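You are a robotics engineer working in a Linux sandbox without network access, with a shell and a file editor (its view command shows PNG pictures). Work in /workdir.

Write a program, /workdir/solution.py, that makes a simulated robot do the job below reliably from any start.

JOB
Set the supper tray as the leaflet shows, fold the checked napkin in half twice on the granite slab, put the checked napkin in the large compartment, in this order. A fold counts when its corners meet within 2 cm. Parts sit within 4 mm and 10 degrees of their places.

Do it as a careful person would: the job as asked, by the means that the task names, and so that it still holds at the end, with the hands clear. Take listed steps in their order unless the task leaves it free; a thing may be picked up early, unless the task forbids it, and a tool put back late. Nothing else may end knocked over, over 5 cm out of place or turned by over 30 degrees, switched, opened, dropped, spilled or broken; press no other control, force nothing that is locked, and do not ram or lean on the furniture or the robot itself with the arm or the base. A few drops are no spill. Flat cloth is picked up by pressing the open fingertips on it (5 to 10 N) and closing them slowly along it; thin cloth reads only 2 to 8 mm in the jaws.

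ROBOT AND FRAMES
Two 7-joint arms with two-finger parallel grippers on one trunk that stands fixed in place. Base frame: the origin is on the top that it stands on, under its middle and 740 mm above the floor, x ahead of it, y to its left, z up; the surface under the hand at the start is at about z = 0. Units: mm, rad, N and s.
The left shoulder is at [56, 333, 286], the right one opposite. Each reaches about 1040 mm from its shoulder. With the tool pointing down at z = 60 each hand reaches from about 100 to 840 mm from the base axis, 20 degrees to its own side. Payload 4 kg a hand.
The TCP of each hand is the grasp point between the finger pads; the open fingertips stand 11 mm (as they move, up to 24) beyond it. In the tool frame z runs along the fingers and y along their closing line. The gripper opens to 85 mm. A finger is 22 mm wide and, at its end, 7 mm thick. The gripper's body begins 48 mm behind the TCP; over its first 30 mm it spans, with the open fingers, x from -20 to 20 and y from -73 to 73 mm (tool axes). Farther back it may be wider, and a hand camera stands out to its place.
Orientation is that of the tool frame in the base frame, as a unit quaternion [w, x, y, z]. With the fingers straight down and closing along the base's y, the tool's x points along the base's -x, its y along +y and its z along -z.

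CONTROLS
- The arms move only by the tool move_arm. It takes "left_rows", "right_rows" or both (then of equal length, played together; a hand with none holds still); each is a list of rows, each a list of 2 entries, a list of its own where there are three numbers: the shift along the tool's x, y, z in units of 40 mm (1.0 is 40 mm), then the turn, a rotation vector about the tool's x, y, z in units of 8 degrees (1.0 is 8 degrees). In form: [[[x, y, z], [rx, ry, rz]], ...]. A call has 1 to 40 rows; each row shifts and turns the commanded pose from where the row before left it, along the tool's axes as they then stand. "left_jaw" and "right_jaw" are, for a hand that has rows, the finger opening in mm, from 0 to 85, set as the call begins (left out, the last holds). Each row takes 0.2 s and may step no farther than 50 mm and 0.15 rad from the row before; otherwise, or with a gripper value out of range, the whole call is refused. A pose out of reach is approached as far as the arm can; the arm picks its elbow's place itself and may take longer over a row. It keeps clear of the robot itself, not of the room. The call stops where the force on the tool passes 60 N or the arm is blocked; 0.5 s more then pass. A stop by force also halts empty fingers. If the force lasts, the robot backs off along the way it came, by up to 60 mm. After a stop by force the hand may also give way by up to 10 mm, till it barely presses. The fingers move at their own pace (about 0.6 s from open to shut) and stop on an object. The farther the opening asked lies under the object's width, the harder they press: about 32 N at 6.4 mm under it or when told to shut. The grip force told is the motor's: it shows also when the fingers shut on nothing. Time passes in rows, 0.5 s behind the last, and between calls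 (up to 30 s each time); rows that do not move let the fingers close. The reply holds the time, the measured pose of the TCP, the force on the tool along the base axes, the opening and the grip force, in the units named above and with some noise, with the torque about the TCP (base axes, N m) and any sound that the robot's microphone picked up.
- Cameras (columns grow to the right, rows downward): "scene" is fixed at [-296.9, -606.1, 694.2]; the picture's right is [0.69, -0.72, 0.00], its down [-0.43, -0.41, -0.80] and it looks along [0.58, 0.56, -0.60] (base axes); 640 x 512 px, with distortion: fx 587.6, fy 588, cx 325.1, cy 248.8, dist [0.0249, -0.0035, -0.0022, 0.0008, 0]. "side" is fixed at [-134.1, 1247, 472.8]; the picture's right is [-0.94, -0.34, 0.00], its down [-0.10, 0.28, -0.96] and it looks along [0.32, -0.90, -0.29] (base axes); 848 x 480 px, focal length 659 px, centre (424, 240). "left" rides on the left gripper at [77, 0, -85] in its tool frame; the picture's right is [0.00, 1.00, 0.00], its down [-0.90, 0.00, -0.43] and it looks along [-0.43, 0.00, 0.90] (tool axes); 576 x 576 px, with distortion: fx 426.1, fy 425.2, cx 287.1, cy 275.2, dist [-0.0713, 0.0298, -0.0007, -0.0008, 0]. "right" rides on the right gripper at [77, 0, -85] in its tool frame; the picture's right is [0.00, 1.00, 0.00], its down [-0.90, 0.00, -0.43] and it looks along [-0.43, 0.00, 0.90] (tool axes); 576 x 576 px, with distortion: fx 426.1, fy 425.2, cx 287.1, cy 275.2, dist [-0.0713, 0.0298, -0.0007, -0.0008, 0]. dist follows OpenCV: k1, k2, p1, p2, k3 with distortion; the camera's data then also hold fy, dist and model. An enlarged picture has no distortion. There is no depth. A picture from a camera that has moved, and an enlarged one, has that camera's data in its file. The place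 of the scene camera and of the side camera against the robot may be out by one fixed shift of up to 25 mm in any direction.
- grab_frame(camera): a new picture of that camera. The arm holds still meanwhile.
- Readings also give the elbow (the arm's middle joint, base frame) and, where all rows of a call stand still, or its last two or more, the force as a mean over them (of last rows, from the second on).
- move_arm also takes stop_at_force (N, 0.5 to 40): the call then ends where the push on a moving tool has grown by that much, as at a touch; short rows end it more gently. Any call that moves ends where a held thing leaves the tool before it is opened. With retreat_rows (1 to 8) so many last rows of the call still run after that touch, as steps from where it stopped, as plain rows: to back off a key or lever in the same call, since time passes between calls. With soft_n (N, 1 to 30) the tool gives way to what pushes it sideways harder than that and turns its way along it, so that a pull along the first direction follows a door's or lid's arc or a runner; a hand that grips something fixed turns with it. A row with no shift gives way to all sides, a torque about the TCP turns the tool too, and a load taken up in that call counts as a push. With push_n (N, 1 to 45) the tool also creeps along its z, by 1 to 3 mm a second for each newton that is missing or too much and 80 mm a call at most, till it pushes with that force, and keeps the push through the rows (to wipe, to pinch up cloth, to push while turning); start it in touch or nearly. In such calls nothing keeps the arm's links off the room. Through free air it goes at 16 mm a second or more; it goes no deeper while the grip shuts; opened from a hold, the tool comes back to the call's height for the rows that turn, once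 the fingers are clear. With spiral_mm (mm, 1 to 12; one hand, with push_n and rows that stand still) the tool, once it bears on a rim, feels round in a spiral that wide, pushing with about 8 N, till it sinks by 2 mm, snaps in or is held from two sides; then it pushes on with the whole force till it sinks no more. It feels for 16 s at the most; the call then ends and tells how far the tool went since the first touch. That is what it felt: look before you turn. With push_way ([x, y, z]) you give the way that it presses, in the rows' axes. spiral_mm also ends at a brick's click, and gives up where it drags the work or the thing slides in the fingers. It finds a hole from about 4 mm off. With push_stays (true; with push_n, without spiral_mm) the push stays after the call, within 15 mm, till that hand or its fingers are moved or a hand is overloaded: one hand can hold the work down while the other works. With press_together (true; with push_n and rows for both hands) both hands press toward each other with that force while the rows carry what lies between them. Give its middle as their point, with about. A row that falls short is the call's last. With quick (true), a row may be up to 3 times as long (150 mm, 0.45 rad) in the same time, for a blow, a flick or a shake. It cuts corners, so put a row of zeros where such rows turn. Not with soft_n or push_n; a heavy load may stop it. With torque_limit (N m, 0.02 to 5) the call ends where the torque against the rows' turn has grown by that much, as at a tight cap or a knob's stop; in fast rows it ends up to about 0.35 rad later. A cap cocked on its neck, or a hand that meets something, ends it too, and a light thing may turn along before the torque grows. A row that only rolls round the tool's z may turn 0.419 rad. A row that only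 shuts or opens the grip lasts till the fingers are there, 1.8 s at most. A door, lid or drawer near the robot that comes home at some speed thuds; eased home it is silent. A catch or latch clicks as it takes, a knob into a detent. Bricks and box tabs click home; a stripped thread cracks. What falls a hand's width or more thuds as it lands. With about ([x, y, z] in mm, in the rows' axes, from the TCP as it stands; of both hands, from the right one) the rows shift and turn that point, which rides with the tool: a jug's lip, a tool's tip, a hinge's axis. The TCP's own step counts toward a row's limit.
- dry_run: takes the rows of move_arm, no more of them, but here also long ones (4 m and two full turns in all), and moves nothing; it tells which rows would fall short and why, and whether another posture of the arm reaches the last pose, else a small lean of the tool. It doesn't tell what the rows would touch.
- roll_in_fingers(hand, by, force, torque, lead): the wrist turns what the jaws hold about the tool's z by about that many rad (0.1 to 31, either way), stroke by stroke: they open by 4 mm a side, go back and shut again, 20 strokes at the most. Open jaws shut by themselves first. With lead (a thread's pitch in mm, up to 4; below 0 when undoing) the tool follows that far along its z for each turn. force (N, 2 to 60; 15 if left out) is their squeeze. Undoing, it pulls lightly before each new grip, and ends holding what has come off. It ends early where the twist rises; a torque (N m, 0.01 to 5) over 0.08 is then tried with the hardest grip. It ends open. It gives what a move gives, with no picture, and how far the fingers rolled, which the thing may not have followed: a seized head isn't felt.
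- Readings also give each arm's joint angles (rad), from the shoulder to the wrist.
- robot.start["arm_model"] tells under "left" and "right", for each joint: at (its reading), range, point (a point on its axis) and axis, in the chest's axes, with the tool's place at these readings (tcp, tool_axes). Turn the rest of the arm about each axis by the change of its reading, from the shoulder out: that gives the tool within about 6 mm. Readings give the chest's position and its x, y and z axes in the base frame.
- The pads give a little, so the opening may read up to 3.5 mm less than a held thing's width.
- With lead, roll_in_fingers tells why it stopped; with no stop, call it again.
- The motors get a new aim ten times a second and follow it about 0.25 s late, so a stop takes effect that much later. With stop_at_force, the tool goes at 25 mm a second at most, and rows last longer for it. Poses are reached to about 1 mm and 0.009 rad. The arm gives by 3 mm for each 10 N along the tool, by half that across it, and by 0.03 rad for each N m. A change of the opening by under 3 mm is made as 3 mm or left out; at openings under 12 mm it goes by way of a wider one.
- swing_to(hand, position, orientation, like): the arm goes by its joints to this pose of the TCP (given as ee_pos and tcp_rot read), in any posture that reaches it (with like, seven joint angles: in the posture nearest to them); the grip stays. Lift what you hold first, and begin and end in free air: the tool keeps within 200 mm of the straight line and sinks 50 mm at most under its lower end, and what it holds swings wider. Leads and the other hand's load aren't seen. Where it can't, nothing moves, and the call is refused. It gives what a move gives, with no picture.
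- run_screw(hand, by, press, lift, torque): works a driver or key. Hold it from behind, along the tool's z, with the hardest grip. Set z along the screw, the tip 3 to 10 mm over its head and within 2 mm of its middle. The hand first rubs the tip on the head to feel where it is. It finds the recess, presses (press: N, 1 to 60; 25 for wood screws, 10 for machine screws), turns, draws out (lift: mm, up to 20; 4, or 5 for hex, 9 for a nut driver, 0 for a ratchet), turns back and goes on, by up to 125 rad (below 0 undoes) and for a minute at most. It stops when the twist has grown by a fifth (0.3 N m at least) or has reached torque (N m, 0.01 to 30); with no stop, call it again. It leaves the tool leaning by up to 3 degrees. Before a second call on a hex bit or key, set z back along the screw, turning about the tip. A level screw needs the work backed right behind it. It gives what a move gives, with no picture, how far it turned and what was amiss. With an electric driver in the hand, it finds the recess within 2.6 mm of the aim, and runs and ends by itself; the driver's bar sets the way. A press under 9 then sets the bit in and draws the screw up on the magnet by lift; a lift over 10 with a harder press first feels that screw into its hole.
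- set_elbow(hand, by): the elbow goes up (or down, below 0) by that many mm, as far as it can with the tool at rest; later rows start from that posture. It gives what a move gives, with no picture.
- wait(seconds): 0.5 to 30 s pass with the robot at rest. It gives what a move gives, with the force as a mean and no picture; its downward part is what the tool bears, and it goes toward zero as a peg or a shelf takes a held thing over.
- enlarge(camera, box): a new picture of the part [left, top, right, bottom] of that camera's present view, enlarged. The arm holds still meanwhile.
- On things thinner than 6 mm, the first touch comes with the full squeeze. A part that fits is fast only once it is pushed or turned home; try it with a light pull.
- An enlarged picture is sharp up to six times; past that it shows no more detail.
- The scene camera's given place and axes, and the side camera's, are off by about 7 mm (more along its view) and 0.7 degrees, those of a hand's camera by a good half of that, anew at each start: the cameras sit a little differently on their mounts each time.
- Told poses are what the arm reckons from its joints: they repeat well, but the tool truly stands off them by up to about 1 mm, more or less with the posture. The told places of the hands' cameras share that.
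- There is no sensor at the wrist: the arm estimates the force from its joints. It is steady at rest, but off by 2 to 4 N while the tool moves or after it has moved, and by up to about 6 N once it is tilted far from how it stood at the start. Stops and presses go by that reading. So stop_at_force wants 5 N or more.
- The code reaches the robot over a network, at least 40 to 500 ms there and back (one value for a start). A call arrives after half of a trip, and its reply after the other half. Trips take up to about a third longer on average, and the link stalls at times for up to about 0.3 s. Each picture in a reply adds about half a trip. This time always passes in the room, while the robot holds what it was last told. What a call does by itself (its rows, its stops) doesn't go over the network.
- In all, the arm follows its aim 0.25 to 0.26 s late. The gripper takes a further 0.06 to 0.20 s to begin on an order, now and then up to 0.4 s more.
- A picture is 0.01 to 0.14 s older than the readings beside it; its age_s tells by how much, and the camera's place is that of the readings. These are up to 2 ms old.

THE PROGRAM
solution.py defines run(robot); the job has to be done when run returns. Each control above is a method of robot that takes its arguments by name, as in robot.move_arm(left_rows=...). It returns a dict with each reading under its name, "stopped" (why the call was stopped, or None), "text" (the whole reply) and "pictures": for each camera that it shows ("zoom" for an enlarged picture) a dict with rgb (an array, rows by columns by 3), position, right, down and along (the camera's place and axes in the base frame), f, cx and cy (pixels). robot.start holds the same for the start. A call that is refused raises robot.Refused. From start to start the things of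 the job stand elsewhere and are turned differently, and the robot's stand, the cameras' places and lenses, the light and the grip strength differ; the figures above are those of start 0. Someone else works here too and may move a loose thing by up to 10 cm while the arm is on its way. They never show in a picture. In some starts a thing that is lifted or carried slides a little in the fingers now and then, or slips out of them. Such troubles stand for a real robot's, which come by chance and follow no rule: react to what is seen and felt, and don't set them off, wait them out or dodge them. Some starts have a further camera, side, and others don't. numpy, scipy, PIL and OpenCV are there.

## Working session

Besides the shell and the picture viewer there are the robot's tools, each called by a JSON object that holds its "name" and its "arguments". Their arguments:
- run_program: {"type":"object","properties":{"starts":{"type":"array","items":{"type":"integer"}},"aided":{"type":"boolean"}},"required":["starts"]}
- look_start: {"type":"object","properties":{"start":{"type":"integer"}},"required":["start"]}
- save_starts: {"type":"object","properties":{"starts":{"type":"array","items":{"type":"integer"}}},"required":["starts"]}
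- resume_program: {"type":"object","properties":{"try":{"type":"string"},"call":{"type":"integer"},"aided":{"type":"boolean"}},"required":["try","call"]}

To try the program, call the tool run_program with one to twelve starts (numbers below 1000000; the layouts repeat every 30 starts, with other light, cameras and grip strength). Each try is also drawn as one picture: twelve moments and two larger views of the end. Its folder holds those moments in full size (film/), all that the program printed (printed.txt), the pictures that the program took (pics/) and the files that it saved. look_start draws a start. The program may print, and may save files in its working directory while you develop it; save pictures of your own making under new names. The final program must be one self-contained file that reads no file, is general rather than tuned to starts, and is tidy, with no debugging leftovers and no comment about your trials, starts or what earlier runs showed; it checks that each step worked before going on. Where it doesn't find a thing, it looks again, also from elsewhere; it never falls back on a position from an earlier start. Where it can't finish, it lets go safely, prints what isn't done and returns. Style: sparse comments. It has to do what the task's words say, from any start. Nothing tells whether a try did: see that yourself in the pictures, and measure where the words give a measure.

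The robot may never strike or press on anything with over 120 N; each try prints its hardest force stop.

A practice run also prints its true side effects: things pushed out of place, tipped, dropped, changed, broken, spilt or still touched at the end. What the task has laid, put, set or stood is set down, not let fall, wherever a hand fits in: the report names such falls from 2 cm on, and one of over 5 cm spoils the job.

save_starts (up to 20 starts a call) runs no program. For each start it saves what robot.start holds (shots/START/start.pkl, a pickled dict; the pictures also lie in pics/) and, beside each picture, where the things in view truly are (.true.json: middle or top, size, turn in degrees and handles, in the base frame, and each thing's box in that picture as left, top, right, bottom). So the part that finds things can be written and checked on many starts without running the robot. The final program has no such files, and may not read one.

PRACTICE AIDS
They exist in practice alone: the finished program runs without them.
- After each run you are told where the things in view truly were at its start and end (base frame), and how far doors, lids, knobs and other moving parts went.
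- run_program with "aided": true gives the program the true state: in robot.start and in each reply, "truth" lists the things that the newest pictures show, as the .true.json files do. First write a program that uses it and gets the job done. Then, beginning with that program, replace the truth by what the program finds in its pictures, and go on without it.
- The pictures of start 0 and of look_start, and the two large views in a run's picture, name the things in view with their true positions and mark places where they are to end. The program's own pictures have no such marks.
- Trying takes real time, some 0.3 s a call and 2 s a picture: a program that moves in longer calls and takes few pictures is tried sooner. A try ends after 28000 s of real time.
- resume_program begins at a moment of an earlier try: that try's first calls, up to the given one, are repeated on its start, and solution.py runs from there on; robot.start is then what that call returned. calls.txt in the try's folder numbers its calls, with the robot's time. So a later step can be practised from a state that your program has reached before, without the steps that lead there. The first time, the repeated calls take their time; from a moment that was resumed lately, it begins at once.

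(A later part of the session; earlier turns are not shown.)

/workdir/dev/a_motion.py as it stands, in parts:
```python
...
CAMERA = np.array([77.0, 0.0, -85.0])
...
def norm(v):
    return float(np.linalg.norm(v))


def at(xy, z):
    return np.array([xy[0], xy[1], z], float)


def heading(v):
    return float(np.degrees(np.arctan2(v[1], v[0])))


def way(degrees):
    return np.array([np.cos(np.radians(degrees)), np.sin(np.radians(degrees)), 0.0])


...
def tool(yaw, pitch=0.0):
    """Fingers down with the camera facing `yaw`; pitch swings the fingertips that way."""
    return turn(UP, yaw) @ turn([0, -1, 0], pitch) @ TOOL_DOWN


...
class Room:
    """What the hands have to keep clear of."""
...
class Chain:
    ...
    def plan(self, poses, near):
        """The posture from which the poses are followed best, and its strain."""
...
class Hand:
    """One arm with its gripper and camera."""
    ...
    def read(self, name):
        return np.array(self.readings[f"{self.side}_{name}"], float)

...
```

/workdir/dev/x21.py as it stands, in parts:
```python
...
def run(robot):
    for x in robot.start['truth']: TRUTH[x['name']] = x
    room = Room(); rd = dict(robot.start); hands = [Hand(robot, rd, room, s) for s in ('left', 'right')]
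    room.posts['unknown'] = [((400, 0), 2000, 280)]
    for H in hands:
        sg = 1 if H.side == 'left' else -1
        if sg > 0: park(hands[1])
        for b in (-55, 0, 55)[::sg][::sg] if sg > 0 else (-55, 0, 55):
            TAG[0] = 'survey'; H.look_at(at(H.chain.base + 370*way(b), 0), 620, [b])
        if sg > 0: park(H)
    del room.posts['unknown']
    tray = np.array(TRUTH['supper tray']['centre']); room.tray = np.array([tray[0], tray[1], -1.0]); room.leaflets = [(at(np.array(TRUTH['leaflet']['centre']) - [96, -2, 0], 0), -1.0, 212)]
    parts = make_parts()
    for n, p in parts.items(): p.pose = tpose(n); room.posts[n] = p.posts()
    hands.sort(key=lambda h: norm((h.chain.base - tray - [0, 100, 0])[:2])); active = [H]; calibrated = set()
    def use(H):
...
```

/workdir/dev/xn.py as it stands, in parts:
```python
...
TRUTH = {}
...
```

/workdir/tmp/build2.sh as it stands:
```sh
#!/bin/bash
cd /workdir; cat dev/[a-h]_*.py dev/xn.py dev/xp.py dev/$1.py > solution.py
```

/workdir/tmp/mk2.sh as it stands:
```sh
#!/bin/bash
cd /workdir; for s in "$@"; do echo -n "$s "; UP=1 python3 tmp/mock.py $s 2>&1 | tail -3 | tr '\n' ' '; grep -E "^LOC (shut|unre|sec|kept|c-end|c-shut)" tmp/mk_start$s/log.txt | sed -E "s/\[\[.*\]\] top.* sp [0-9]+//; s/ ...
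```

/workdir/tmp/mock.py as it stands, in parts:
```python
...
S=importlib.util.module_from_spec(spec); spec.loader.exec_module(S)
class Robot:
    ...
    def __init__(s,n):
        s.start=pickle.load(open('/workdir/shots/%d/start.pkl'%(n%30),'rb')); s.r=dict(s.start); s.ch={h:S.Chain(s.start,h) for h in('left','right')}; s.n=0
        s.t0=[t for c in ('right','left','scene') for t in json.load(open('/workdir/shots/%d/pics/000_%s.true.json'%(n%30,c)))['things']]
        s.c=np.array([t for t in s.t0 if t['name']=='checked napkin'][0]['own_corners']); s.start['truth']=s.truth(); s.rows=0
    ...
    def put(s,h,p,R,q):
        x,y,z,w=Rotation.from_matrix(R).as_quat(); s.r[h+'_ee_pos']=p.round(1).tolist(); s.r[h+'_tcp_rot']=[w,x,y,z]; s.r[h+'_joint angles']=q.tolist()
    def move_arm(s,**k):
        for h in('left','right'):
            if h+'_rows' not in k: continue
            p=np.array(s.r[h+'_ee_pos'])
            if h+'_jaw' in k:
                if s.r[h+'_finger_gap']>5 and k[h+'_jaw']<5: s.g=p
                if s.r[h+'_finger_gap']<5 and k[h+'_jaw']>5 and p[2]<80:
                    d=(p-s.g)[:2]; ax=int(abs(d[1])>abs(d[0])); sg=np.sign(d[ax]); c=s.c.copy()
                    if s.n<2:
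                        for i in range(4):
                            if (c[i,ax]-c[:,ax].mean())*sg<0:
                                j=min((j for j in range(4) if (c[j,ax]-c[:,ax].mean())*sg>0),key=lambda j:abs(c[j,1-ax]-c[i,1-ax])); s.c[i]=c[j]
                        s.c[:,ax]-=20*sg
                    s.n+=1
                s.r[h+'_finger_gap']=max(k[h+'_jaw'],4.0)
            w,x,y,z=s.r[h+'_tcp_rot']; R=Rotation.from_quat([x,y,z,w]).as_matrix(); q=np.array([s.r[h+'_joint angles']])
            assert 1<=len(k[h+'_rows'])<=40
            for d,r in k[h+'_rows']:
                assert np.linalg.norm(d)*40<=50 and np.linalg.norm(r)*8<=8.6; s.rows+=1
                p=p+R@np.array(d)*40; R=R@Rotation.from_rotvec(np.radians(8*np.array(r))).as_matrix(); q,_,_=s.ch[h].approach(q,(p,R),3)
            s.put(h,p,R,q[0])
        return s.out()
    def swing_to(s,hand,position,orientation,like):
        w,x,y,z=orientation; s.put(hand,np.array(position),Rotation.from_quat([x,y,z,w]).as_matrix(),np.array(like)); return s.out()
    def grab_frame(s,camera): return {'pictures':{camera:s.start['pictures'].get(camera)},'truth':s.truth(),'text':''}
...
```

{"name": "run_program", "arguments": {"starts": [5400,5401,5402,5403,5404,5406,5407,5410,5411,5413,5414,5423], "aided": true}}

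```text
start 5400: the program crashed; ended at 70 s after 18 calls; force stops 0; side effects: none; picture: runs/024_start5400/film.png
truly, at the start (base frame, mm): soup cup middle [277.0, 378.0, 34.0], turned -109.0 degrees; soup cup cover middle [344.0, 318.0, 17.0], turned -93.0 degrees; salt pot middle [447.0, 454.0, 27.0], turned 125.0 degrees; pepper pot middle [530.0, 531.0, 27.0], turned -140.0 degrees; relish dish middle [460.0, 334.0, 16.0], turned -91.0 degrees; beech soup spoon middle [193.0, 418.0, 7.0], turned -59.0 degrees; checked napkin middle [371.0, -241.0, 8.0], its own corners [[209.0, -69.0, 9.0], [202.0, -392.0, 9.0], [525.0, -406.0, 9.0], [532.0, -82.0, 9.0]], 100% lying open; granite slab top [371.0, -240.0, 8.0], turned -91.0 degrees; large compartment top [301.0, 161.0, 6.0], turned -91.0 degrees; leaflet middle [646.0, 176.0, 133.0], turned -91.0 degrees; supper tray middle [357.0, 130.0, 9.0], turned -91.0 degrees; empanada middle [422.0, 624.0, 23.0], turned -88.0 degrees
truly, at the end (base frame, mm): soup cup middle [277.0, 378.0, 34.0], turned -109.0 degrees; soup cup cover middle [344.0, 318.0, 17.0], turned -93.0 degrees; salt pot middle [447.0, 454.0, 27.0], turned 125.0 degrees; pepper pot middle [530.0, 531.0, 27.0], turned -140.0 degrees; relish dish middle [460.0, 334.0, 16.0], turned -91.0 degrees; beech soup spoon middle [193.0, 418.0, 7.0], turned -59.0 degrees; checked napkin middle [371.0, -241.0, 8.0], its own corners [[209.0, -69.0, 9.0], [202.0, -392.0, 9.0], [525.0, -406.0, 9.0], [532.0, -82.0, 9.0]], 100% lying open; granite slab top [371.0, -240.0, 8.0], turned -91.0 degrees; large compartment top [301.0, 161.0, 6.0], turned -91.0 degrees
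Traceback (most recent call last):
  File "solution.py", line 885, in run
    TAG[0] = 'survey'; H.look_at(at(H.chain.base + 370*way(b), 0), 620, [b])
                       ~~~~~~~~~^^^^^^^^^^^^^^^^^^^^^^^^^^^^^^^^^^^^^^^^^^^^
  File "solution.py", line 379, in look_at
    raise Trouble("no place to look from")
<run_path>.Trouble: no place to look from

start 5401: the program crashed; ended at 6 s after 1 calls; force stops 0; side effects: none; picture: runs/024_start5401/film.png
truly, at the start (base frame, mm): soup cup middle [119.0, -215.0, 34.0], turned -61.0 degrees; soup cup cover middle [304.0, -238.0, 17.0], turned -103.0 degrees; salt pot middle [503.0, -54.0, 27.0], turned 155.0 degrees; pepper pot middle [505.0, -152.0, 27.0], turned -71.0 degrees; relish dish middle [434.0, -202.0, 16.0], turned -82.0 degrees; beech soup spoon middle [233.0, -122.0, 7.0], turned -121.0 degrees; checked napkin middle [371.0, -806.0, 8.0], its own corners [[209.0, -634.0, 9.0], [202.0, -958.0, 9.0], [525.0, -972.0, 9.0], [532.0, -648.0, 9.0]], 100% lying open; granite slab top [371.0, -806.0, 8.0], turned -91.0 degrees; large compartment top [301.0, -404.0, 6.0], turned -91.0 degrees; supper tray middle [357.0, -435.0, 9.0], turned -91.0 degrees; leaflet middle [646.0, -390.0, 133.0], turned -91.0 degrees; empanada middle [422.0, 59.0, 23.0], turned -88.0 degrees; empanada middle [340.0, 60.0, 23.0], turned -97.0 degrees; walnut board middle [340.0, 60.0, 6.0], turned -91.0 degrees; empanada middle [258.0, 61.0, 23.0], turned -86.0 degrees; white pizza box inner wall middle [352.0, 198.0, 2.0], turned to 0.0 degrees (shut 90.0, open 0.0)
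truly, at the end (base frame, mm): soup cup middle [119.0, -215.0, 34.0], turned -61.0 degrees; soup cup cover middle [304.0, -238.0, 17.0], turned -103.0 degrees; salt pot middle [503.0, -54.0, 27.0], turned 155.0 degrees; pepper pot middle [505.0, -152.0, 27.0], turned -71.0 degrees; relish dish middle [434.0, -202.0, 16.0], turned -82.0 degrees; beech soup spoon middle [233.0, -122.0, 7.0], turned -121.0 degrees; checked napkin middle [371.0, -806.0, 8.0], its own corners [[209.0, -634.0, 9.0], [202.0, -958.0, 9.0], [525.0, -972.0, 9.0], [532.0, -648.0, 9.0]], 100% lying open; granite slab top [371.0, -806.0, 8.0], turned -91.0 degrees; large compartment top [301.0, -404.0, 6.0], turned -91.0 degrees; empanada middle [422.0, 59.0, 23.0], turned -88.0 degrees; empanada middle [340.0, 60.0, 23.0], turned -97.0 degrees; walnut board middle [340.0, 60.0, 6.0], turned -91.0 degrees; empanada middle [258.0, 61.0, 23.0], turned -86.0 degrees; white pizza box inner wall middle [352.0, 198.0, 2.0], turned to 0.0 degrees (shut 90.0, open 0.0); white pizza box wall top middle [352.0, 225.0, 2.0], turned to -0.0 degrees (shut 90.0, open 0.0); white pizza box front wall middle [353.0, 252.0, 2.0], turned to -0.0 degrees (shut 90.0, open 0.0)
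truly, parts that move: white pizza box inner wall turns from 90 (shut) to 0 (open) degrees: 0 at the start, 0 to 0 on the way, 0 at the end; white pizza box wall top turns from 90 (shut) to 0 (open) degrees: -0 at the start, -0 to -0 on the way, -0 at the end; white pizza box front wall turns from 90 (shut) to 0 (open) degrees: -0 at the start, -0 to -0 on the way, -0 at the end
Traceback (most recent call last):
  File "solution.py", line 885, in run
    TAG[0] = 'survey'; H.look_at(at(H.chain.base + 370*way(b), 0), 620, [b])
                       ~~~~~~~~~^^^^^^^^^^^^^^^^^^^^^^^^^^^^^^^^^^^^^^^^^^^^
  File "solution.py", line 379, in look_at
    raise Trouble("no place to look from")
<run_path>.Trouble: no place to look from

start 5402: the program ran to its end; ended at 304 s after 159 calls; force stops 0; side effects: none; picture: runs/024_start5402/film.png
truly, at the start (base frame, mm): soup cup middle [270.0, 428.0, 34.0], turned -118.0 degrees; soup cup cover middle [388.0, 401.0, 17.0], turned -88.0 degrees; salt pot middle [488.0, 572.0, 27.0], turned 119.0 degrees; pepper pot middle [584.0, 579.0, 27.0], turned -162.0 degrees; relish dish middle [500.0, 486.0, 16.0], turned -52.0 degrees; beech soup spoon middle [170.0, 454.0, 7.0], turned -52.0 degrees; checked napkin middle [371.0, -170.0, 8.0], its own corners [[209.0, 2.0, 9.0], [202.0, -322.0, 9.0], [525.0, -335.0, 9.0], [532.0, -12.0, 9.0]], 100% lying open; granite slab top [371.0, -169.0, 8.0], turned -91.0 degrees; large compartment top [301.0, 232.0, 6.0], turned -91.0 degrees; leaflet middle [646.0, 247.0, 133.0], turned -91.0 degrees; supper tray middle [357.0, 201.0, 9.0], turned -91.0 degrees; empanada middle [422.0, 695.0, 23.0], turned -88.0 degrees; empanada middle [340.0, 696.0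, 23.0], turned -97.0 degrees; walnut board middle [340.0, 696.0, 6.0], turned -91.0 degrees; empanada middle [258.0, 698.0, 23.0], turned -86.0 degrees
truly, at the end (base frame, mm): soup cup middle [463.0, 287.0, 40.0], turned -143.0 degrees; soup cup cover middle [462.0, 287.0, 84.0], turned -106.0 degrees; salt pot middle [442.0, 143.0, 33.0], turned 30.0 degrees; pepper pot middle [482.0, 95.0, 33.0], turned 146.0 degrees; relish dish middle [461.0, 205.0, 22.0], turned -89.0 degrees; beech soup spoon middle [292.0, 94.0, 13.0], turned -90.0 degrees; checked napkin middle [371.0, -170.0, 8.0], its own corners [[209.0, 2.0, 9.0], [202.0, -322.0, 9.0], [525.0, -335.0, 9.0], [532.0, -12.0, 9.0]], 100% lying open; granite slab top [371.0, -169.0, 8.0], turned -91.0 degrees; large compartment top [301.0, 232.0, 6.0], turned -91.0 degrees; supper tray middle [357.0, 201.0, 9.0], turned -91.0 degrees; leaflet middle [646.0, 247.0, 133.0], turned -91.0 degrees
truly, parts that move: white pizza box inner wall turns from 90 (shut) to 0 (open) degrees: 0 at the start, 0 to 0 on the way, 0 at the end; white pizza box wall top turns from 90 (shut) to 0 (open) degrees: -0 at the start, -0 to -0 on the way, -0 at the end; white pizza box right front ear turns from 90 (shut) to 0 (open) degrees: -0 at the start, -0 to -0 on the way, -0 at the end

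start 5403: the program crashed; ended at 6 s after 1 calls; force stops 0; side effects: none; picture: runs/024_start5403/film.png
truly, at the start (base frame, mm): soup cup middle [98.0, -72.0, 34.0], turned -141.0 degrees; soup cup cover middle [260.0, -11.0, 17.0], turned -125.0 degrees; salt pot middle [429.0, 120.0, 27.0], turned 133.0 degrees; pepper pot middle [475.0, 150.0, 27.0], turned -144.0 degrees; relish dish middle [401.0, -43.0, 16.0], turned -117.0 degrees; beech soup spoon middle [228.0, 78.0, 7.0], turned -80.0 degrees; checked napkin middle [371.0, -594.0, 8.0], its own corners [[209.0, -422.0, 9.0], [202.0, -746.0, 9.0], [525.0, -759.0, 9.0], [532.0, -436.0, 9.0]], 100% lying open; granite slab top [371.0, -593.0, 8.0], turned -91.0 degrees; large compartment top [301.0, -192.0, 6.0], turned -91.0 degrees; leaflet middle [646.0, -178.0, 133.0], turned -91.0 degrees; supper tray middle [357.0, -223.0, 9.0], turned -91.0 degrees; empanada middle [422.0, 271.0, 23.0], turned -88.0 degrees
truly, at the end (base frame, mm): soup cup middle [98.0, -72.0, 34.0], turned -141.0 degrees; soup cup cover middle [260.0, -11.0, 17.0], turned -125.0 degrees; salt pot middle [429.0, 120.0, 27.0], turned 133.0 degrees; pepper pot middle [475.0, 150.0, 27.0], turned -144.0 degrees; relish dish middle [401.0, -43.0, 16.0], turned -117.0 degrees; beech soup spoon middle [228.0, 78.0, 7.0], turned -80.0 degrees; checked napkin middle [371.0, -594.0, 8.0], its own corners [[209.0, -422.0, 9.0], [202.0, -746.0, 9.0], [525.0, -759.0, 9.0], [532.0, -436.0, 9.0]], 100% lying open; granite slab top [371.0, -593.0, 8.0], turned -91.0 degrees; large compartment top [301.0, -192.0, 6.0], turned -91.0 degrees; leaflet middle [646.0, -178.0, 133.0], turned -91.0 degrees; supper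 tray middle [357.0, -223.0, 9.0], turned -91.0 degrees; empanada middle [422.0, 271.0, 23.0], turned -88.0 degrees
Traceback (most recent call last):
  File "solution.py", line 885, in run
    TAG[0] = 'survey'; H.look_at(at(H.chain.base + 370*way(b), 0), 620, [b])
                       ~~~~~~~~~^^^^^^^^^^^^^^^^^^^^^^^^^^^^^^^^^^^^^^^^^^^^
  File "solution.py", line 379, in look_at
    raise Trouble("no place to look from")
<run_path>.Trouble: no place to look from

start 5404: the program crashed; ended at 6 s after 1 calls; force stops 0; side effects: none; picture: runs/024_start5404/film.png
truly, at the start (base frame, mm): soup cup middle [143.0, 6.0, 34.0], turned -72.0 degrees; soup cup cover middle [373.0, -22.0, 17.0], turned -105.0 degrees; salt pot middle [442.0, 121.0, 27.0], turned -176.0 degrees; pepper pot middle [480.0, 65.0, 27.0], turned 71.0 degrees; relish dish middle [505.0, 169.0, 16.0], turned 58.0 degrees; beech soup spoon middle [283.0, 100.0, 7.0], turned -77.0 degrees; checked napkin middle [371.0, -594.0, 8.0], its own corners [[209.0, -422.0, 9.0], [202.0, -746.0, 9.0], [525.0, -759.0, 9.0], [532.0, -436.0, 9.0]], 100% lying open; granite slab top [371.0, -593.0, 8.0], turned -91.0 degrees; large compartment top [301.0, -192.0, 6.0], turned -91.0 degrees; supper tray middle [357.0, -223.0, 9.0], turned -91.0 degrees; leaflet middle [646.0, -178.0, 133.0], turned -91.0 degrees; empanada middle [422.0, 271.0, 23.0], turned -88.0 degrees; empanada middle [340.0, 272.0, 23.0], turned -97.0 degrees; walnut board middle [340.0, 272.0, 6.0], turned -91.0 degrees; empanada middle [258.0, 273.0, 23.0], turned -86.0 degrees
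truly, at the end (base frame, mm): soup cup middle [143.0, 6.0, 34.0], turned -72.0 degrees; soup cup cover middle [373.0, -22.0, 17.0], turned -105.0 degrees; salt pot middle [442.0, 121.0, 27.0], turned -176.0 degrees; pepper pot middle [480.0, 65.0, 27.0], turned 71.0 degrees; relish dish middle [505.0, 169.0, 16.0], turned 58.0 degrees; beech soup spoon middle [283.0, 100.0, 7.0], turned -77.0 degrees; checked napkin middle [371.0, -594.0, 8.0], its own corners [[209.0, -422.0, 9.0], [202.0, -746.0, 9.0], [525.0, -759.0, 9.0], [532.0, -436.0, 9.0]], 100% lying open; granite slab top [371.0, -593.0, 8.0], turned -91.0 degrees; large compartment top [301.0, -192.0, 6.0], turned -91.0 degrees; supper tray middle [357.0, -223.0, 9.0], turned -91.0 degrees; leaflet middle [646.0, -178.0, 133.0], turned -91.0 degrees; empanada middle [422.0, 271.0, 23.0], turned -88.0 degrees; empanada middle [340.0, 272.0, 23.0], turned -97.0 degrees; walnut board middle [340.0, 272.0, 6.0], turned -91.0 degrees; empanada middle [258.0, 273.0, 23.0], turned -86.0 degrees
Traceback (most recent call last):
  File "solution.py", line 885, in run
    TAG[0] = 'survey'; H.look_at(at(H.chain.base + 370*way(b), 0), 620, [b])
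                       ~~~~~~~~~^^^^^^^^^^^^^^^^^^^^^^^^^^^^^^^^^^^^^^^^^^^^
  File "solution.py", line 379, in look_at
    raise Trouble("no place to look from")
<run_path>.Trouble: no place to look from

start 5406: the program crashed; ended at 5 s after 1 calls; force stops 0; side effects: none; picture: runs/024_start5406/film.png
truly, at the start (base frame, mm): soup cup middle [106.0, -219.0, 34.0], turned -32.0 degrees; soup cup cover middle [248.0, -190.0, 17.0], turned -114.0 degrees; salt pot middle [501.0, -48.0, 27.0], turned 130.0 degrees; pepper pot middle [455.0, -117.0, 27.0], turned -36.0 degrees; relish dish middle [396.0, -270.0, 16.0], turned -95.0 degrees; beech soup spoon middle [216.0, -116.0, 7.0], turned -87.0 degrees; checked napkin middle [371.0, -806.0, 8.0], its own corners [[209.0, -634.0, 9.0], [202.0, -958.0, 9.0], [525.0, -972.0, 9.0], [532.0, -648.0, 9.0]], 100% lying open; granite slab top [371.0, -806.0, 8.0], turned -91.0 degrees; large compartment top [301.0, -404.0, 6.0], turned -91.0 degrees; empanada middle [422.0, 59.0, 23.0], turned -88.0 degrees; empanada middle [340.0, 60.0, 23.0], turned -97.0 degrees; walnut board middle [340.0, 60.0, 6.0], turned -91.0 degrees; empanada middle [258.0, 61.0, 23.0], turned -86.0 degrees; supper tray middle [357.0, -435.0, 9.0], turned -91.0 degrees; white pizza box inner wall middle [352.0, 198.0, 2.0], turned to 0.0 degrees (shut 90.0, open 0.0); white pizza box wall top middle [352.0, 225.0, 2.0], turned to -0.0 degrees (shut 90.0, open 0.0)
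truly, at the end (base frame, mm): soup cup middle [106.0, -219.0, 34.0], turned -32.0 degrees; soup cup cover middle [248.0, -190.0, 17.0], turned -114.0 degrees; salt pot middle [501.0, -48.0, 27.0], turned 130.0 degrees; pepper pot middle [455.0, -117.0, 27.0], turned -36.0 degrees; relish dish middle [396.0, -270.0, 16.0], turned -95.0 degrees; beech soup spoon middle [216.0, -116.0, 7.0], turned -87.0 degrees; checked napkin middle [371.0, -806.0, 8.0], its own corners [[209.0, -634.0, 9.0], [202.0, -958.0, 9.0], [525.0, -972.0, 9.0], [532.0, -648.0, 9.0]], 100% lying open; granite slab top [371.0, -806.0, 8.0], turned -91.0 degrees; large compartment top [301.0, -404.0, 6.0], turned -91.0 degrees; empanada middle [422.0, 59.0, 23.0], turned -88.0 degrees; empanada middle [340.0, 60.0, 23.0], turned -97.0 degrees; walnut board middle [340.0, 60.0, 6.0], turned -91.0 degrees; empanada middle [258.0, 61.0, 23.0], turned -86.0 degrees; white pizza box inner wall middle [352.0, 198.0, 2.0], turned to 0.0 degrees (shut 90.0, open 0.0); white pizza box wall top middle [352.0, 225.0, 2.0], turned to -0.0 degrees (shut 90.0, open 0.0); white pizza box front wall middle [353.0, 252.0, 2.0], turned to -0.0 degrees (shut 90.0, open 0.0)
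truly, parts that move: white pizza box inner wall turns from 90 (shut) to 0 (open) degrees: 0 at the start, 0 to 0 on the way, 0 at the end; white pizza box wall top turns from 90 (shut) to 0 (open) degrees: -0 at the start, -0 to -0 on the way, -0 at the end; white pizza box front wall turns from 90 (shut) to 0 (open) degrees: -0 at the start, -0 to -0 on the way, -0 at the end
Traceback (most recent call last):
  File "solution.py", line 885, in run
    TAG[0] = 'survey'; H.look_at(at(H.chain.base + 370*way(b), 0), 620, [b])
                       ~~~~~~~~~^^^^^^^^^^^^^^^^^^^^^^^^^^^^^^^^^^^^^^^^^^^^
  File "solution.py", line 379, in look_at
    raise Trouble("no place to look from")
<run_path>.Trouble: no place to look from

start 5407: the program crashed; ended at 54 s after 17 calls; force stops 0; side effects: none; picture: runs/024_start5407/film.png
truly, at the start (base frame, mm): soup cup middle [195.0, 393.0, 34.0], turned -91.0 degrees; soup cup cover middle [359.0, 448.0, 17.0], turned -61.0 degrees; salt pot middle [471.0, 526.0, 27.0], turned -104.0 degrees; pepper pot middle [545.0, 609.0, 27.0], turned -119.0 degrees; relish dish middle [511.0, 457.0, 16.0], turned -95.0 degrees; beech soup spoon middle [264.0, 553.0, 7.0], turned -97.0 degrees; checked napkin middle [407.0, -135.0, 8.0], its own corners [[244.0, 37.0, 9.0], [237.0, -286.0, 9.0], [560.0, -300.0, 9.0], [567.0, 24.0, 9.0]], 100% lying open; granite slab top [406.0, -134.0, 8.0], turned -91.0 degrees; large compartment top [336.0, 267.0, 6.0], turned -91.0 degrees; supper tray middle [392.0, 236.0, 9.0], turned -91.0 degrees; leaflet middle [682.0, 282.0, 133.0], turned -91.0 degrees; empanada middle [457.0, 730.0, 23.0], turned -88.0 degrees; empanada middle [375.0, 732.0, 23.0],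 turned -97.0 degrees; walnut board middle [375.0, 732.0, 6.0], turned -91.0 degrees; empanada middle [293.0, 733.0, 23.0], turned -86.0 degrees
truly, at the end (base frame, mm): soup cup middle [195.0, 393.0, 34.0], turned -91.0 degrees; soup cup cover middle [359.0, 448.0, 17.0], turned -61.0 degrees; salt pot middle [471.0, 526.0, 27.0], turned -104.0 degrees; pepper pot middle [545.0, 609.0, 27.0], turned -119.0 degrees; relish dish middle [511.0, 457.0, 16.0], turned -95.0 degrees; beech soup spoon middle [264.0, 553.0, 7.0], turned -97.0 degrees; checked napkin middle [407.0, -135.0, 8.0], its own corners [[244.0, 37.0, 9.0], [237.0, -286.0, 9.0], [560.0, -300.0, 9.0], [567.0, 24.0, 9.0]], 100% lying open; granite slab top [406.0, -134.0, 8.0], turned -91.0 degrees; large compartment top [336.0, 267.0, 6.0], turned -91.0 degrees
Traceback (most recent call last):
  File "solution.py", line 885, in run
    TAG[0] = 'survey'; H.look_at(at(H.chain.base + 370*way(b), 0), 620, [b])
                       ~~~~~~~~~^^^^^^^^^^^^^^^^^^^^^^^^^^^^^^^^^^^^^^^^^^^^
  File "solution.py", line 379, in look_at
    raise Trouble("no place to look from")
<run_path>.Trouble: no place to look from

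start 5410: the program crashed; ended at 73 s after 25 calls; force stops 0; side effects: none; picture: runs/024_start5410/film.png
truly, at the start (base frame, mm): soup cup middle [258.0, 459.0, 34.0], turned -129.0 degrees; soup cup cover middle [184.0, 398.0, 17.0], turned -63.0 degrees; salt pot middle [528.0, 585.0, 27.0], turned 156.0 degrees; pepper pot middle [509.0, 483.0, 27.0], turned 81.0 degrees; relish dish middle [392.0, 382.0, 16.0], turned -75.0 degrees; beech soup spoon middle [277.0, 522.0, 7.0], turned -83.0 degrees; checked napkin middle [371.0, -170.0, 8.0], its own corners [[209.0, 2.0, 9.0], [202.0, -322.0, 9.0], [525.0, -335.0, 9.0], [532.0, -12.0, 9.0]], 100% lying open; granite slab top [371.0, -169.0, 8.0], turned -91.0 degrees; large compartment top [301.0, 232.0, 6.0], turned -91.0 degrees; empanada middle [422.0, 695.0, 23.0], turned -88.0 degrees; empanada middle [340.0, 696.0, 23.0], turned -97.0 degrees; walnut board middle [340.0, 696.0, 6.0], turned -91.0 degrees; empanada middle [258.0, 698.0, 23.0], turned -86.0 degrees; white pizza box inner wall middle [352.0, 834.0, 2.0], turned to 0.0 degrees (shut 90.0, open 0.0); white pizza box right front ear middle [468.0, 885.0, 2.0], turned to -0.0 degrees (shut 90.0, open 0.0); white pizza box wall top middle [352.0, 861.0, 2.0], turned to -0.0 degrees (shut 90.0, open 0.0)
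truly, at the end (base frame, mm): soup cup middle [258.0, 459.0, 34.0], turned -129.0 degrees; soup cup cover middle [184.0, 398.0, 17.0], turned -63.0 degrees; salt pot middle [528.0, 585.0, 27.0], turned 156.0 degrees; pepper pot middle [509.0, 483.0, 27.0], turned 81.0 degrees; relish dish middle [392.0, 382.0, 16.0], turned -75.0 degrees; beech soup spoon middle [277.0, 522.0, 7.0], turned -83.0 degrees; checked napkin middle [371.0, -170.0, 8.0], its own corners [[209.0, 2.0, 9.0], [202.0, -322.0, 9.0], [525.0, -335.0, 9.0], [532.0, -12.0, 9.0]], 100% lying open; granite slab top [371.0, -169.0, 8.0], turned -91.0 degrees; large compartment top [301.0, 232.0, 6.0], turned -91.0 degrees; empanada middle [258.0, 698.0, 23.0], turned -86.0 degrees
truly, parts that move: white pizza box inner wall turns from 90 (shut) to 0 (open) degrees: 0 at the start, 0 to 0 on the way, 0 at the end; white pizza box right front ear turns from 90 (shut) to 0 (open) degrees: -0 at the start, -0 to -0 on the way, -0 at the end; white pizza box wall top turns from 90 (shut) to 0 (open) degrees: -0 at the start, -0 to -0 on the way, -0 at the end
Traceback (most recent call last):
  File "solution.py", line 888, in run
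    tray = np.array(TRUTH['supper tray']['centre']); room.tray = np.array([tray[0], tray[1], -1.0]); room.leaflets = [(at(np.array(TRUTH['leaflet']['centre']) - [96, -2, 0], 0), -1.0, 212)]
                    ~~~~~^^^^^^^^^^^^^^^
KeyError: 'supper tray'

start 5411: the program crashed; ended at 53 s after 17 calls; force stops 0; side effects: none; picture: runs/024_start5411/film.png
truly, at the start (base frame, mm): soup cup middle [253.0, 339.0, 34.0], turned -119.0 degrees; soup cup cover middle [339.0, 319.0, 17.0], turned -109.0 degrees; salt pot middle [505.0, 434.0, 27.0], turned -8.0 degrees; pepper pot middle [489.0, 507.0, 27.0], turned -145.0 degrees; relish dish middle [418.0, 375.0, 16.0], turned -66.0 degrees; beech soup spoon middle [153.0, 444.0, 7.0], turned -118.0 degrees; checked napkin middle [371.0, -241.0, 8.0], its own corners [[209.0, -69.0, 9.0], [202.0, -392.0, 9.0], [525.0, -406.0, 9.0], [532.0, -82.0, 9.0]], 100% lying open; granite slab top [371.0, -240.0, 8.0], turned -91.0 degrees; large compartment top [301.0, 161.0, 6.0], turned -91.0 degrees; empanada middle [422.0, 624.0, 23.0], turned -88.0 degrees; empanada middle [340.0, 626.0, 23.0], turned -97.0 degrees; leaflet middle [646.0, 176.0, 133.0], turned -91.0 degrees; walnut board middle [340.0, 626.0, 6.0], turned -91.0 degrees; supper tray middle [357.0, 130.0, 9.0], turned -91.0 degrees; empanada middle [258.0, 627.0, 23.0], turned -86.0 degrees; white pizza box inner wall middle [352.0, 764.0, 2.0], turned to 0.0 degrees (shut 90.0, open 0.0)
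truly, at the end (base frame, mm): soup cup middle [253.0, 339.0, 34.0], turned -119.0 degrees; soup cup cover middle [339.0, 319.0, 17.0], turned -109.0 degrees; salt pot middle [505.0, 434.0, 27.0], turned -8.0 degrees; pepper pot middle [489.0, 507.0, 27.0], turned -145.0 degrees; relish dish middle [418.0, 375.0, 16.0], turned -66.0 degrees; beech soup spoon middle [153.0, 444.0, 7.0], turned -118.0 degrees; checked napkin middle [371.0, -241.0, 8.0], its own corners [[209.0, -69.0, 9.0], [202.0, -392.0, 9.0], [525.0, -406.0, 9.0], [532.0, -82.0, 9.0]], 100% lying open; granite slab top [371.0, -240.0, 8.0], turned -91.0 degrees; large compartment top [301.0, 161.0, 6.0], turned -91.0 degrees
truly, parts that move: white pizza box inner wall turns from 90 (shut) to 0 (open) degrees: 0 at the start, 0 to 0 on the way, 0 at the end
Traceback (most recent call last):
  File "solution.py", line 885, in run
    TAG[0] = 'survey'; H.look_at(at(H.chain.base + 370*way(b), 0), 620, [b])
                       ~~~~~~~~~^^^^^^^^^^^^^^^^^^^^^^^^^^^^^^^^^^^^^^^^^^^^
  File "solution.py", line 379, in look_at
    raise Trouble("no place to look from")
<run_path>.Trouble: no place to look from

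start 5413: the program crashed; ended at 14 s after 2 calls; force stops 0; side effects: none; picture: runs/024_start5413/film.png
truly, at the start (base frame, mm): soup cup middle [270.0, 349.0, 34.0], turned -82.0 degrees; soup cup cover middle [416.0, 380.0, 17.0], turned -92.0 degrees; salt pot middle [472.0, 497.0, 27.0], turned 49.0 degrees; pepper pot middle [510.0, 434.0, 27.0], turned -59.0 degrees; relish dish middle [536.0, 542.0, 16.0], turned -54.0 degrees; beech soup spoon middle [328.0, 483.0, 7.0], turned -88.0 degrees; checked napkin middle [407.0, -205.0, 8.0], its own corners [[244.0, -33.0, 9.0], [237.0, -357.0, 9.0], [560.0, -370.0, 9.0], [567.0, -47.0, 9.0]], 100% lying open; granite slab top [406.0, -205.0, 8.0], turned -91.0 degrees; large compartment top [336.0, 197.0, 6.0], turned -91.0 degrees; supper tray middle [392.0, 166.0, 9.0], turned -91.0 degrees; leaflet middle [682.0, 233.0, 133.0], turned -91.0 degrees; empanada middle [457.0, 660.0, 23.0], turned -88.0 degrees; empanada middle [375.0, 661.0, 23.0], turned -97.0 degrees; walnut board middle [375.0, 661.0, 6.0], turned -91.0 degrees; empanada middle [293.0, 662.0, 23.0], turned -86.0 degrees
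truly, at the end (base frame, mm): soup cup middle [270.0, 349.0, 34.0], turned -82.0 degrees; soup cup cover middle [416.0, 380.0, 17.0], turned -92.0 degrees; salt pot middle [472.0, 497.0, 27.0], turned 49.0 degrees; pepper pot middle [510.0, 434.0, 27.0], turned -59.0 degrees; relish dish middle [536.0, 542.0, 16.0], turned -54.0 degrees; beech soup spoon middle [328.0, 483.0, 7.0], turned -88.0 degrees; checked napkin middle [407.0, -205.0, 8.0], its own corners [[244.0, -33.0, 9.0], [237.0, -357.0, 9.0], [560.0, -370.0, 9.0], [567.0, -47.0, 9.0]], 100% lying open; granite slab top [406.0, -205.0, 8.0], turned -91.0 degrees; large compartment top [336.0, 197.0, 6.0], turned -91.0 degrees; supper tray middle [392.0, 166.0, 9.0], turned -91.0 degrees; leaflet middle [682.0, 233.0, 133.0], turned -91.0 degrees; empanada middle [457.0, 660.0, 23.0], turned -88.0 degrees; empanada middle [375.0, 661.0, 23.0], turned -97.0 degrees; walnut board middle [375.0, 661.0, 6.0], turned -91.0 degrees; empanada middle [293.0, 662.0, 23.0], turned -86.0 degrees
Traceback (most recent call last):
  File "solution.py", line 885, in run
    TAG[0] = 'survey'; H.look_at(at(H.chain.base + 370*way(b), 0), 620, [b])
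                       ~~~~~~~~~^^^^^^^^^^^^^^^^^^^^^^^^^^^^^^^^^^^^^^^^^^^^
  File "solution.py", line 379, in look_at
    raise Trouble("no place to look from")
<run_path>.Trouble: no place to look from

start 5414: the program crashed; ended at 5 s after 1 calls; force stops 0; side effects: none; picture: runs/024_start5414/film.png
truly, at the start (base frame, mm): soup cup middle [97.0, -179.0, 34.0], turned -37.0 degrees; soup cup cover middle [307.0, -244.0, 17.0], turned -122.0 degrees; salt pot middle [528.0, -63.0, 27.0], turned 163.0 degrees; pepper pot middle [450.0, -117.0, 27.0], turned -31.0 degrees; relish dish middle [458.0, -218.0, 16.0], turned -88.0 degrees; beech soup spoon middle [292.0, -150.0, 7.0], turned -113.0 degrees; checked napkin middle [371.0, -806.0, 8.0], its own corners [[209.0, -634.0, 9.0], [202.0, -958.0, 9.0], [525.0, -972.0, 9.0], [532.0, -648.0, 9.0]], 100% lying open; granite slab top [371.0, -806.0, 8.0], turned -91.0 degrees; large compartment top [301.0, -404.0, 6.0], turned -91.0 degrees; supper tray middle [357.0, -435.0, 9.0], turned -91.0 degrees; leaflet middle [646.0, -390.0, 133.0], turned -91.0 degrees; empanada middle [422.0, 59.0, 23.0], turned -88.0 degrees; empanada middle [340.0, 60.0, 23.0], turned -97.0 degrees; walnut board middle [340.0, 60.0, 6.0], turned -91.0 degrees; white pizza box right front ear middle [468.0, 249.0, 2.0], turned to -0.0 degrees (shut 90.0, open 0.0); white pizza box inner wall middle [352.0, 198.0, 2.0], turned to 0.0 degrees (shut 90.0, open 0.0)
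truly, at the end (base frame, mm): soup cup middle [97.0, -179.0, 34.0], turned -37.0 degrees; soup cup cover middle [307.0, -244.0, 17.0], turned -122.0 degrees; salt pot middle [528.0, -63.0, 27.0], turned 163.0 degrees; pepper pot middle [450.0, -117.0, 27.0], turned -31.0 degrees; relish dish middle [458.0, -218.0, 16.0], turned -88.0 degrees; beech soup spoon middle [292.0, -150.0, 7.0], turned -113.0 degrees; checked napkin middle [371.0, -806.0, 8.0], its own corners [[209.0, -634.0, 9.0], [202.0, -958.0, 9.0], [525.0, -972.0, 9.0], [532.0, -648.0, 9.0]], 100% lying open; granite slab top [371.0, -806.0, 8.0], turned -91.0 degrees; large compartment top [301.0, -404.0, 6.0], turned -91.0 degrees; empanada middle [422.0, 59.0, 23.0], turned -88.0 degrees; empanada middle [340.0, 60.0, 23.0], turned -97.0 degrees; walnut board middle [340.0, 60.0, 6.0], turned -91.0 degrees; white pizza box right front ear middle [468.0, 249.0, 2.0], turned to -0.0 degrees (shut 90.0, open 0.0); white pizza box inner wall middle [352.0, 198.0, 2.0], turned to 0.0 degrees (shut 90.0, open 0.0); white pizza box wall top middle [352.0, 225.0, 2.0], turned to -0.0 degrees (shut 90.0, open 0.0)
truly, parts that move: white pizza box right front ear turns from 90 (shut) to 0 (open) degrees: -0 at the start, -0 to -0 on the way, -0 at the end; white pizza box inner wall turns from 90 (shut) to 0 (open) degrees: 0 at the start, 0 to 0 on the way, 0 at the end; white pizza box wall top turns from 90 (shut) to 0 (open) degrees: -0 at the start, -0 to -0 on the way, -0 at the end
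Traceback (most recent call last):
  File "solution.py", line 885, in run
    TAG[0] = 'survey'; H.look_at(at(H.chain.base + 370*way(b), 0), 620, [b])
                       ~~~~~~~~~^^^^^^^^^^^^^^^^^^^^^^^^^^^^^^^^^^^^^^^^^^^^
  File "solution.py", line 379, in look_at
    raise Trouble("no place to look from")
<run_path>.Trouble: no place to look from

start 5423: the program crashed; ended at 6 s after 1 calls; force stops 0; side effects: none; picture: runs/024_start5423/film.png
truly, at the start (base frame, mm): soup cup middle [100.0, 68.0, 34.0], turned -82.0 degrees; soup cup cover middle [263.0, 34.0, 17.0], turned -61.0 degrees; salt pot middle [514.0, 137.0, 27.0], turned 87.0 degrees; pepper pot middle [450.0, 173.0, 27.0], turned 61.0 degrees; relish dish middle [419.0, 83.0, 16.0], turned -73.0 degrees; beech soup spoon middle [273.0, 144.0, 7.0], turned -67.0 degrees; checked napkin middle [371.0, -524.0, 8.0], its own corners [[209.0, -352.0, 9.0], [202.0, -675.0, 9.0], [525.0, -689.0, 9.0], [532.0, -365.0, 9.0]], 100% lying open; granite slab top [371.0, -523.0, 8.0], turned -91.0 degrees; large compartment top [301.0, -122.0, 6.0], turned -91.0 degrees; supper tray middle [357.0, -152.0, 9.0], turned -91.0 degrees; leaflet middle [646.0, -107.0, 133.0], turned -91.0 degrees; empanada middle [422.0, 342.0, 23.0], turned -88.0 degrees; empanada middle [340.0, 343.0, 23.0], turned -97.0 degrees; walnut board middle [340.0, 343.0, 6.0], turned -91.0 degrees; empanada middle [258.0, 344.0, 23.0], turned -86.0 degrees
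truly, at the end (base frame, mm): soup cup middle [100.0, 68.0, 34.0], turned -82.0 degrees; soup cup cover middle [263.0, 34.0, 17.0], turned -61.0 degrees; salt pot middle [514.0, 137.0, 27.0], turned 87.0 degrees; pepper pot middle [450.0, 173.0, 27.0], turned 61.0 degrees; relish dish middle [419.0, 83.0, 16.0], turned -73.0 degrees; beech soup spoon middle [273.0, 144.0, 7.0], turned -67.0 degrees; checked napkin middle [371.0, -524.0, 8.0], its own corners [[209.0, -352.0, 9.0], [202.0, -675.0, 9.0], [525.0, -689.0, 9.0], [532.0, -365.0, 9.0]], 100% lying open; granite slab top [371.0, -523.0, 8.0], turned -91.0 degrees; large compartment top [301.0, -122.0, 6.0], turned -91.0 degrees; supper tray middle [357.0, -152.0, 9.0], turned -91.0 degrees; leaflet middle [646.0, -107.0, 133.0], turned -91.0 degrees; empanada middle [422.0, 342.0, 23.0], turned -88.0 degrees; empanada middle [340.0, 343.0, 23.0], turned -97.0 degrees; walnut board middle [340.0, 343.0, 6.0], turned -91.0 degrees; empanada middle [258.0, 344.0, 23.0], turned -86.0 degrees
Traceback (most recent call last):
  File "solution.py", line 885, in run
    TAG[0] = 'survey'; H.look_at(at(H.chain.base + 370*way(b), 0), 620, [b])
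                       ~~~~~~~~~^^^^^^^^^^^^^^^^^^^^^^^^^^^^^^^^^^^^^^^^^^^^
  File "solution.py", line 379, in look_at
    raise Trouble("no place to look from")
<run_path>.Trouble: no place to look from
```

```bash
cd /workdir; grep -E "^LOC" runs/024_start5402/log.txt | cut -c1-150; cat > tmp/t13.py <<'E'
exec(open('/workdir/tmp/vl.py').read())
class R: pass
r=R(); r.start=pickle.load(open('shots/1/start.pkl','rb')); H=Hand(r,dict(r.start),Room(),'left')
for rb in (12,20,28):
  for rad in (250,300,370):
    o=[]
    for d in (500,560,620,680):
        R_=tool(0,rb-25.5); p=at(H.chain.base+rad*way(0),d)-R_@CAMERA; q,s=H.chain.plan([(p,R_)],H.joints); o.append(round(s,2))
    print(rb,rad,o)
E
python3 tmp/t13.py
```

```text
LOC calibrated [356.  201.   -0.5] 1.0
LOC gripped cup 6.1 27.1
LOC stopped stopped in row 7 (left hand): the force on the tool changed by as much as was asked; the commanded pose now lies on the row's line, as far
LOC down cup [ 1. -0.  8.] [ 0.8 -0.1 -1.8]
LOC moved soup cup [ 462.  290.   47. -148.    4.] [ 464.  287.   40. -143.    0.] call 53 move_arm [485.1 319.5  81.6]
LOC placed cup [ 2.2 -1.   0. ] 0 -143.0
LOC gripped cover 22.1 28.5
LOC stopped stopped in row 9 (left hand): the force on the tool changed by as much as was asked; the commanded pose now lies on the row's line, as far
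LOC down cover [ 0.4 -1.4  1.4] [1.8 0.9 0.5]
LOC placed cover [ 0.2 -1.   1. ] 0 -106.0
LOC gripped dish 51.2 27.6
LOC stopped stopped in row 10 (left hand): the force on the tool changed by as much as was asked; the commanded pose now lies on the row's line, as fa
LOC down dish [0.1 0.5 0.4] [1.2 1.6 1.3]
LOC placed dish [-0.1 -0.   0. ] 0 -89.0
LOC moved salt pot [488. 572.  27. 119.   0.] [412. 537.  27. 121.   0.] call 95 move_arm [488.6 571.6 105.3]
LOC gripped salt 30.9 28.0
LOC stopped stopped in row 10 (left hand): the force on the tool changed by as much as was asked; the commanded pose now lies on the row's line, as fa
LOC down salt [ 0.7  0.3 -0.5] [ 1.1 -0.3  0.8]
LOC placed salt [0.5 0.8 0. ] 0 30.0
LOC gripped pepper 31.5 27.5
LOC stopped stopped in row 8 (left hand): the force on the tool changed by as much as was asked; the commanded pose now lies on the row's line, as far
LOC down pepper [ 1.1 -1.3  4.8] [ 1.6 -0.5  1.7]
LOC placed pepper [-1.   0.2  0. ] 0 146.0
LOC gripped spoon 12.4 27.9
LOC stopped stopped in row 10 (left hand): the force on the tool changed by as much as was asked; the commanded pose now lies on the row's line, as fa
LOC down spoon [-0.2 -0.7 -0.6] [0.  0.7 1.5]
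LOC placed spoon [-2.  -0.6  0. ] 0 -90.0
12 250 [inf, inf, inf, inf]
12 300 [inf, inf, inf, inf]
12 370 [inf, inf, inf, inf]
20 250 [0.71, inf, inf, inf]
20 300 [0.87, inf, inf, inf]
20 370 [inf, inf, inf, inf]
28 250 [0.36, 0.96, inf, inf]
28 300 [0.46, 0.92, inf, inf]
28 370 [0.68, inf, inf, inf]
```

```bash
cd /workdir; grep -E "^   held|LOC gripped" runs/024_start5402/log.txt | uniq | cut -c1-80 | head -60; sed -i 's/R_=tool(0,rb-25.5)/R_=tool(180,rb-25.5)/; s/for rb in (12,20,28)/for rb in (0,6,12)/; s/(250,300,370)/(300,370,440)/' tmp/t13.py; python3 tmp/t13.py
```

```text
LOC gripped cup 6.1 27.1
   held [ -5.4 -37.5  33.5] tilt 1.0 yaw 153 z 68.0
   held [ -4.4 -38.   34.1] tilt 4.0 yaw 153 z 68.0
   held [ -3.9 -38.   34.9] tilt 4.0 yaw 152 z 66.0
   held [ -3.6 -38.3  34.5] tilt 5.0 yaw 152 z 68.0
   held [ -4.5 -37.8  34.3] tilt 5.0 yaw 152 z 68.0
   held [ -3.9 -37.7  34.8] tilt 4.0 yaw 153 z 53.0
   held [ -3.7 -37.6  35.1] tilt 4.0 yaw 153 z 47.0
LOC gripped cover 22.1 28.5
   held [-0.2  0.  27.1] tilt 0.0 yaw -178 z 51.0
   held [-0.2 -0.4 27.7] tilt 0.0 yaw -178 z 107.0
   held [ 0.1 -0.1 27. ] tilt 0.0 yaw -178 z 110.0
   held [-0.2  0.4 27. ] tilt 1.0 yaw -178 z 96.0
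   held [ 0.4  0.3 27.2] tilt 0.0 yaw -178 z 84.0
LOC gripped dish 51.2 27.6
   held [-4.1 -0.3 21.3] tilt 0.0 yaw -97 z 50.0
   held [-4.   0.2 21.3] tilt 0.0 yaw -97 z 49.0
   held [-4.  -0.5 21.9] tilt 0.0 yaw -97 z 91.0
   held [-3.1 -0.3 21.4] tilt 0.0 yaw -98 z 108.0
   held [-3.5 -0.5 21.6] tilt 0.0 yaw -97 z 91.0
   held [-3.6 -0.3 21.5] tilt 0.0 yaw -97 z 35.0
   held [-3.6 -0.2 21.4] tilt 0.0 yaw -97 z 22.0
LOC gripped salt 30.9 28.0
   held [ 0.3 -0.3  9.7] tilt 0.0 yaw 31 z 62.0
   held [ 0.3  0.4 10.1] tilt 0.0 yaw 31 z 62.0
   held [ 1.  -0.3  9.8] tilt 0.0 yaw 31 z 62.0
   held [ 0.4  0.1 10.1] tilt 0.0 yaw 31 z 62.0
   held [ 0.5  0.  10.4] tilt 0.0 yaw 31 z 61.0
   held [ 0.1  0.  10.1] tilt 0.0 yaw 31 z 62.0
   held [ 0.5  0.1 10.4] tilt 0.0 yaw 31 z 47.0
   held [ 0.6 -0.2 10.2] tilt 0.0 yaw 31 z 33.0
LOC gripped pepper 31.5 27.5
   held [ 0.6  0.  10.8] tilt 0.0 yaw 108 z 61.0
   held [-0.4  0.  10.8] tilt 0.0 yaw 108 z 61.0
   held [-0.  -0.3 11.2] tilt 0.0 yaw 108 z 61.0
   held [ 0.1 -0.5 10.9] tilt 0.0 yaw 108 z 60.0
   held [ 1.5 -0.4 15.8] tilt 1.0 yaw 105 z 142.0
   held [ 2.  -1.  15.8] tilt 1.0 yaw 105 z 142.0
   held [ 1.9  0.2 15.9] tilt 1.0 yaw 105 z 97.0
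   held [ 1.9 -1.2 14.9] tilt 1.0 yaw 105 z 98.0
   held [ 2.2 -0.8 15. ] tilt 1.0 yaw 104 z 43.0
   held [ 2.5 -0.5 15.5] tilt 0.0 yaw 104 z 33.0
LOC gripped spoon 12.4 27.9
   held [-2.6 -0.3 22.6] tilt 0.0 yaw -179 z 42.0
   held [-3.4 -0.2 22.5] tilt 1.0 yaw -179 z 40.0
   held [-2.7 -0.5 22.6] tilt 0.0 yaw 180 z 42.0
   held [-3.1 -0.4 23.2] tilt 1.0 yaw 180 z 41.0
   held [-2.8 -0.5 22.4] tilt 0.0 yaw -180 z 40.0
   held [-3.2 -0.5 22.3] tilt 1.0 yaw -179 z 27.0
   held [-2.7  0.1 22.1] tilt 0.0 yaw -180 z 13.0
0 300 [0.0, 0.0, 0.0, 0.0]
0 370 [0.0, 0.0, 0.0, 0.0]
0 440 [0.0, 0.0, 0.0, 0.0]
6 300 [0.0, 0.0, 0.0, 0.34]
6 370 [0.0, 0.0, 0.0, 0.14]
6 440 [0.0, 0.0, 0.0, 0.1]
12 300 [0.0, 0.0, 0.08, 0.96]
12 370 [0.0, 0.0, 0.0, 0.82]
12 440 [0.0, 0.0, 0.0, 0.87]
```

```bash
cd /workdir; python3 - <<'E'
s=open('dev/x21.py').read()
s=s.replace("for b in (-55, 0, 55)[::sg][::sg] if sg > 0 else (-55, 0, 55):","for b in (-55, 0, 55):")
s=s.replace("620, [b])","620, [b + 180], raise_by=6)")
s=s.replace("tray = np.array(TRUTH['supper tray']['centre']);","tray = np.array(TRUTH['granite slab']['top']) + [-14, 370, 0];")
open('dev/x21.py','w').write(s)
s=open('tmp/mock.py').read()
s=s.replace("s.t0=[t for c in ('right','left','scene') for t in json.load(open('/workdir/shots/%d/pics/000_%s.true.json'%(n%30,c)))['things']]","s.t0=list({t['name']:t for c in ('right','left','scene','side') for t in json.load(open('/workdir/shots/%d/pics/000_%s.true.json'%(n%30,c)))['things']}.values()); s.held=None")
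s=s.replace('''            if h+'_jaw' in k:
''','''            w,x,y,z=s.r[h+'_tcp_rot']; R=Rotation.from_quat([x,y,z,w]).as_matrix()
            W={'soup cup':5,'soup cup cover':22,'relish dish':51,'salt pot':31,'pepper pot':31,'beech soup spoon':12}
            near=min((t for t in s.t0 if t['name'] in W),key=lambda t:abs(np.linalg.norm((t['centre']-p-15*R[:,2])[:2])-39*(t['name']=='soup cup')))
            if s.held and k.get(h+'_jaw',0)>5:
                t=s.held[0]; z0=66 if 'cover' in t['name'] else 6; t['centre'][2]=z0+t['size'][2]/2; t['foot_top_z']=[z0,z0+t['size'][2]]; s.held=None; s.r[h+'_finger_gap']=k[h+'_jaw']
            elif k.get(h+'_jaw',9)<5 and np.linalg.norm(near['centre']-p)<75:
                s.held=(near,R.T@(near['centre']-p),near['yaw']-S.heading(R[:,1])); s.r[h+'_finger_gap']=W[near['name']]
            elif h+'_jaw' in k:
''')
s=s.replace('''            s.put(h,p,R,q[0])
''','''            s.put(h,p,R,q[0])
            if s.held: t=s.held[0]; t['centre']=(p+R@s.held[1]).tolist(); t['yaw']=s.held[2]+S.heading(R[:,1])
''')
open('tmp/mock.py','w').write(s)
E
bash tmp/build2.sh x21; for s in 5400 5401 5403 5404 5406 5407 5410 5411 5413 5414 5423 5421; do echo $s; done | xargs -P2 -I{} sh -c 'echo {} $(python3 tmp/mock.py {} 2>&1 | tail -4) $(grep -c "LOC placed" tmp/mk_start{}/log.txt)'
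```

```text
5400 cpu 7.2 rows 811 6
5401 cpu 8.8 rows 798 6
5403 cpu 8.6 rows 740 6
5404 cpu 8.8 rows 707 6
5406 cpu 8.9 rows 785 6
5407 cpu 8.8 rows 800 6
5410 cpu 8.7 rows 903 6
5411 cpu 8.0 rows 801 6
5413 cpu 8.2 rows 819 6
5414 cpu 8.0 rows 786 6
5423 cpu 7.6 rows 726 6
5421 cpu 8.4 rows 1016 6
```

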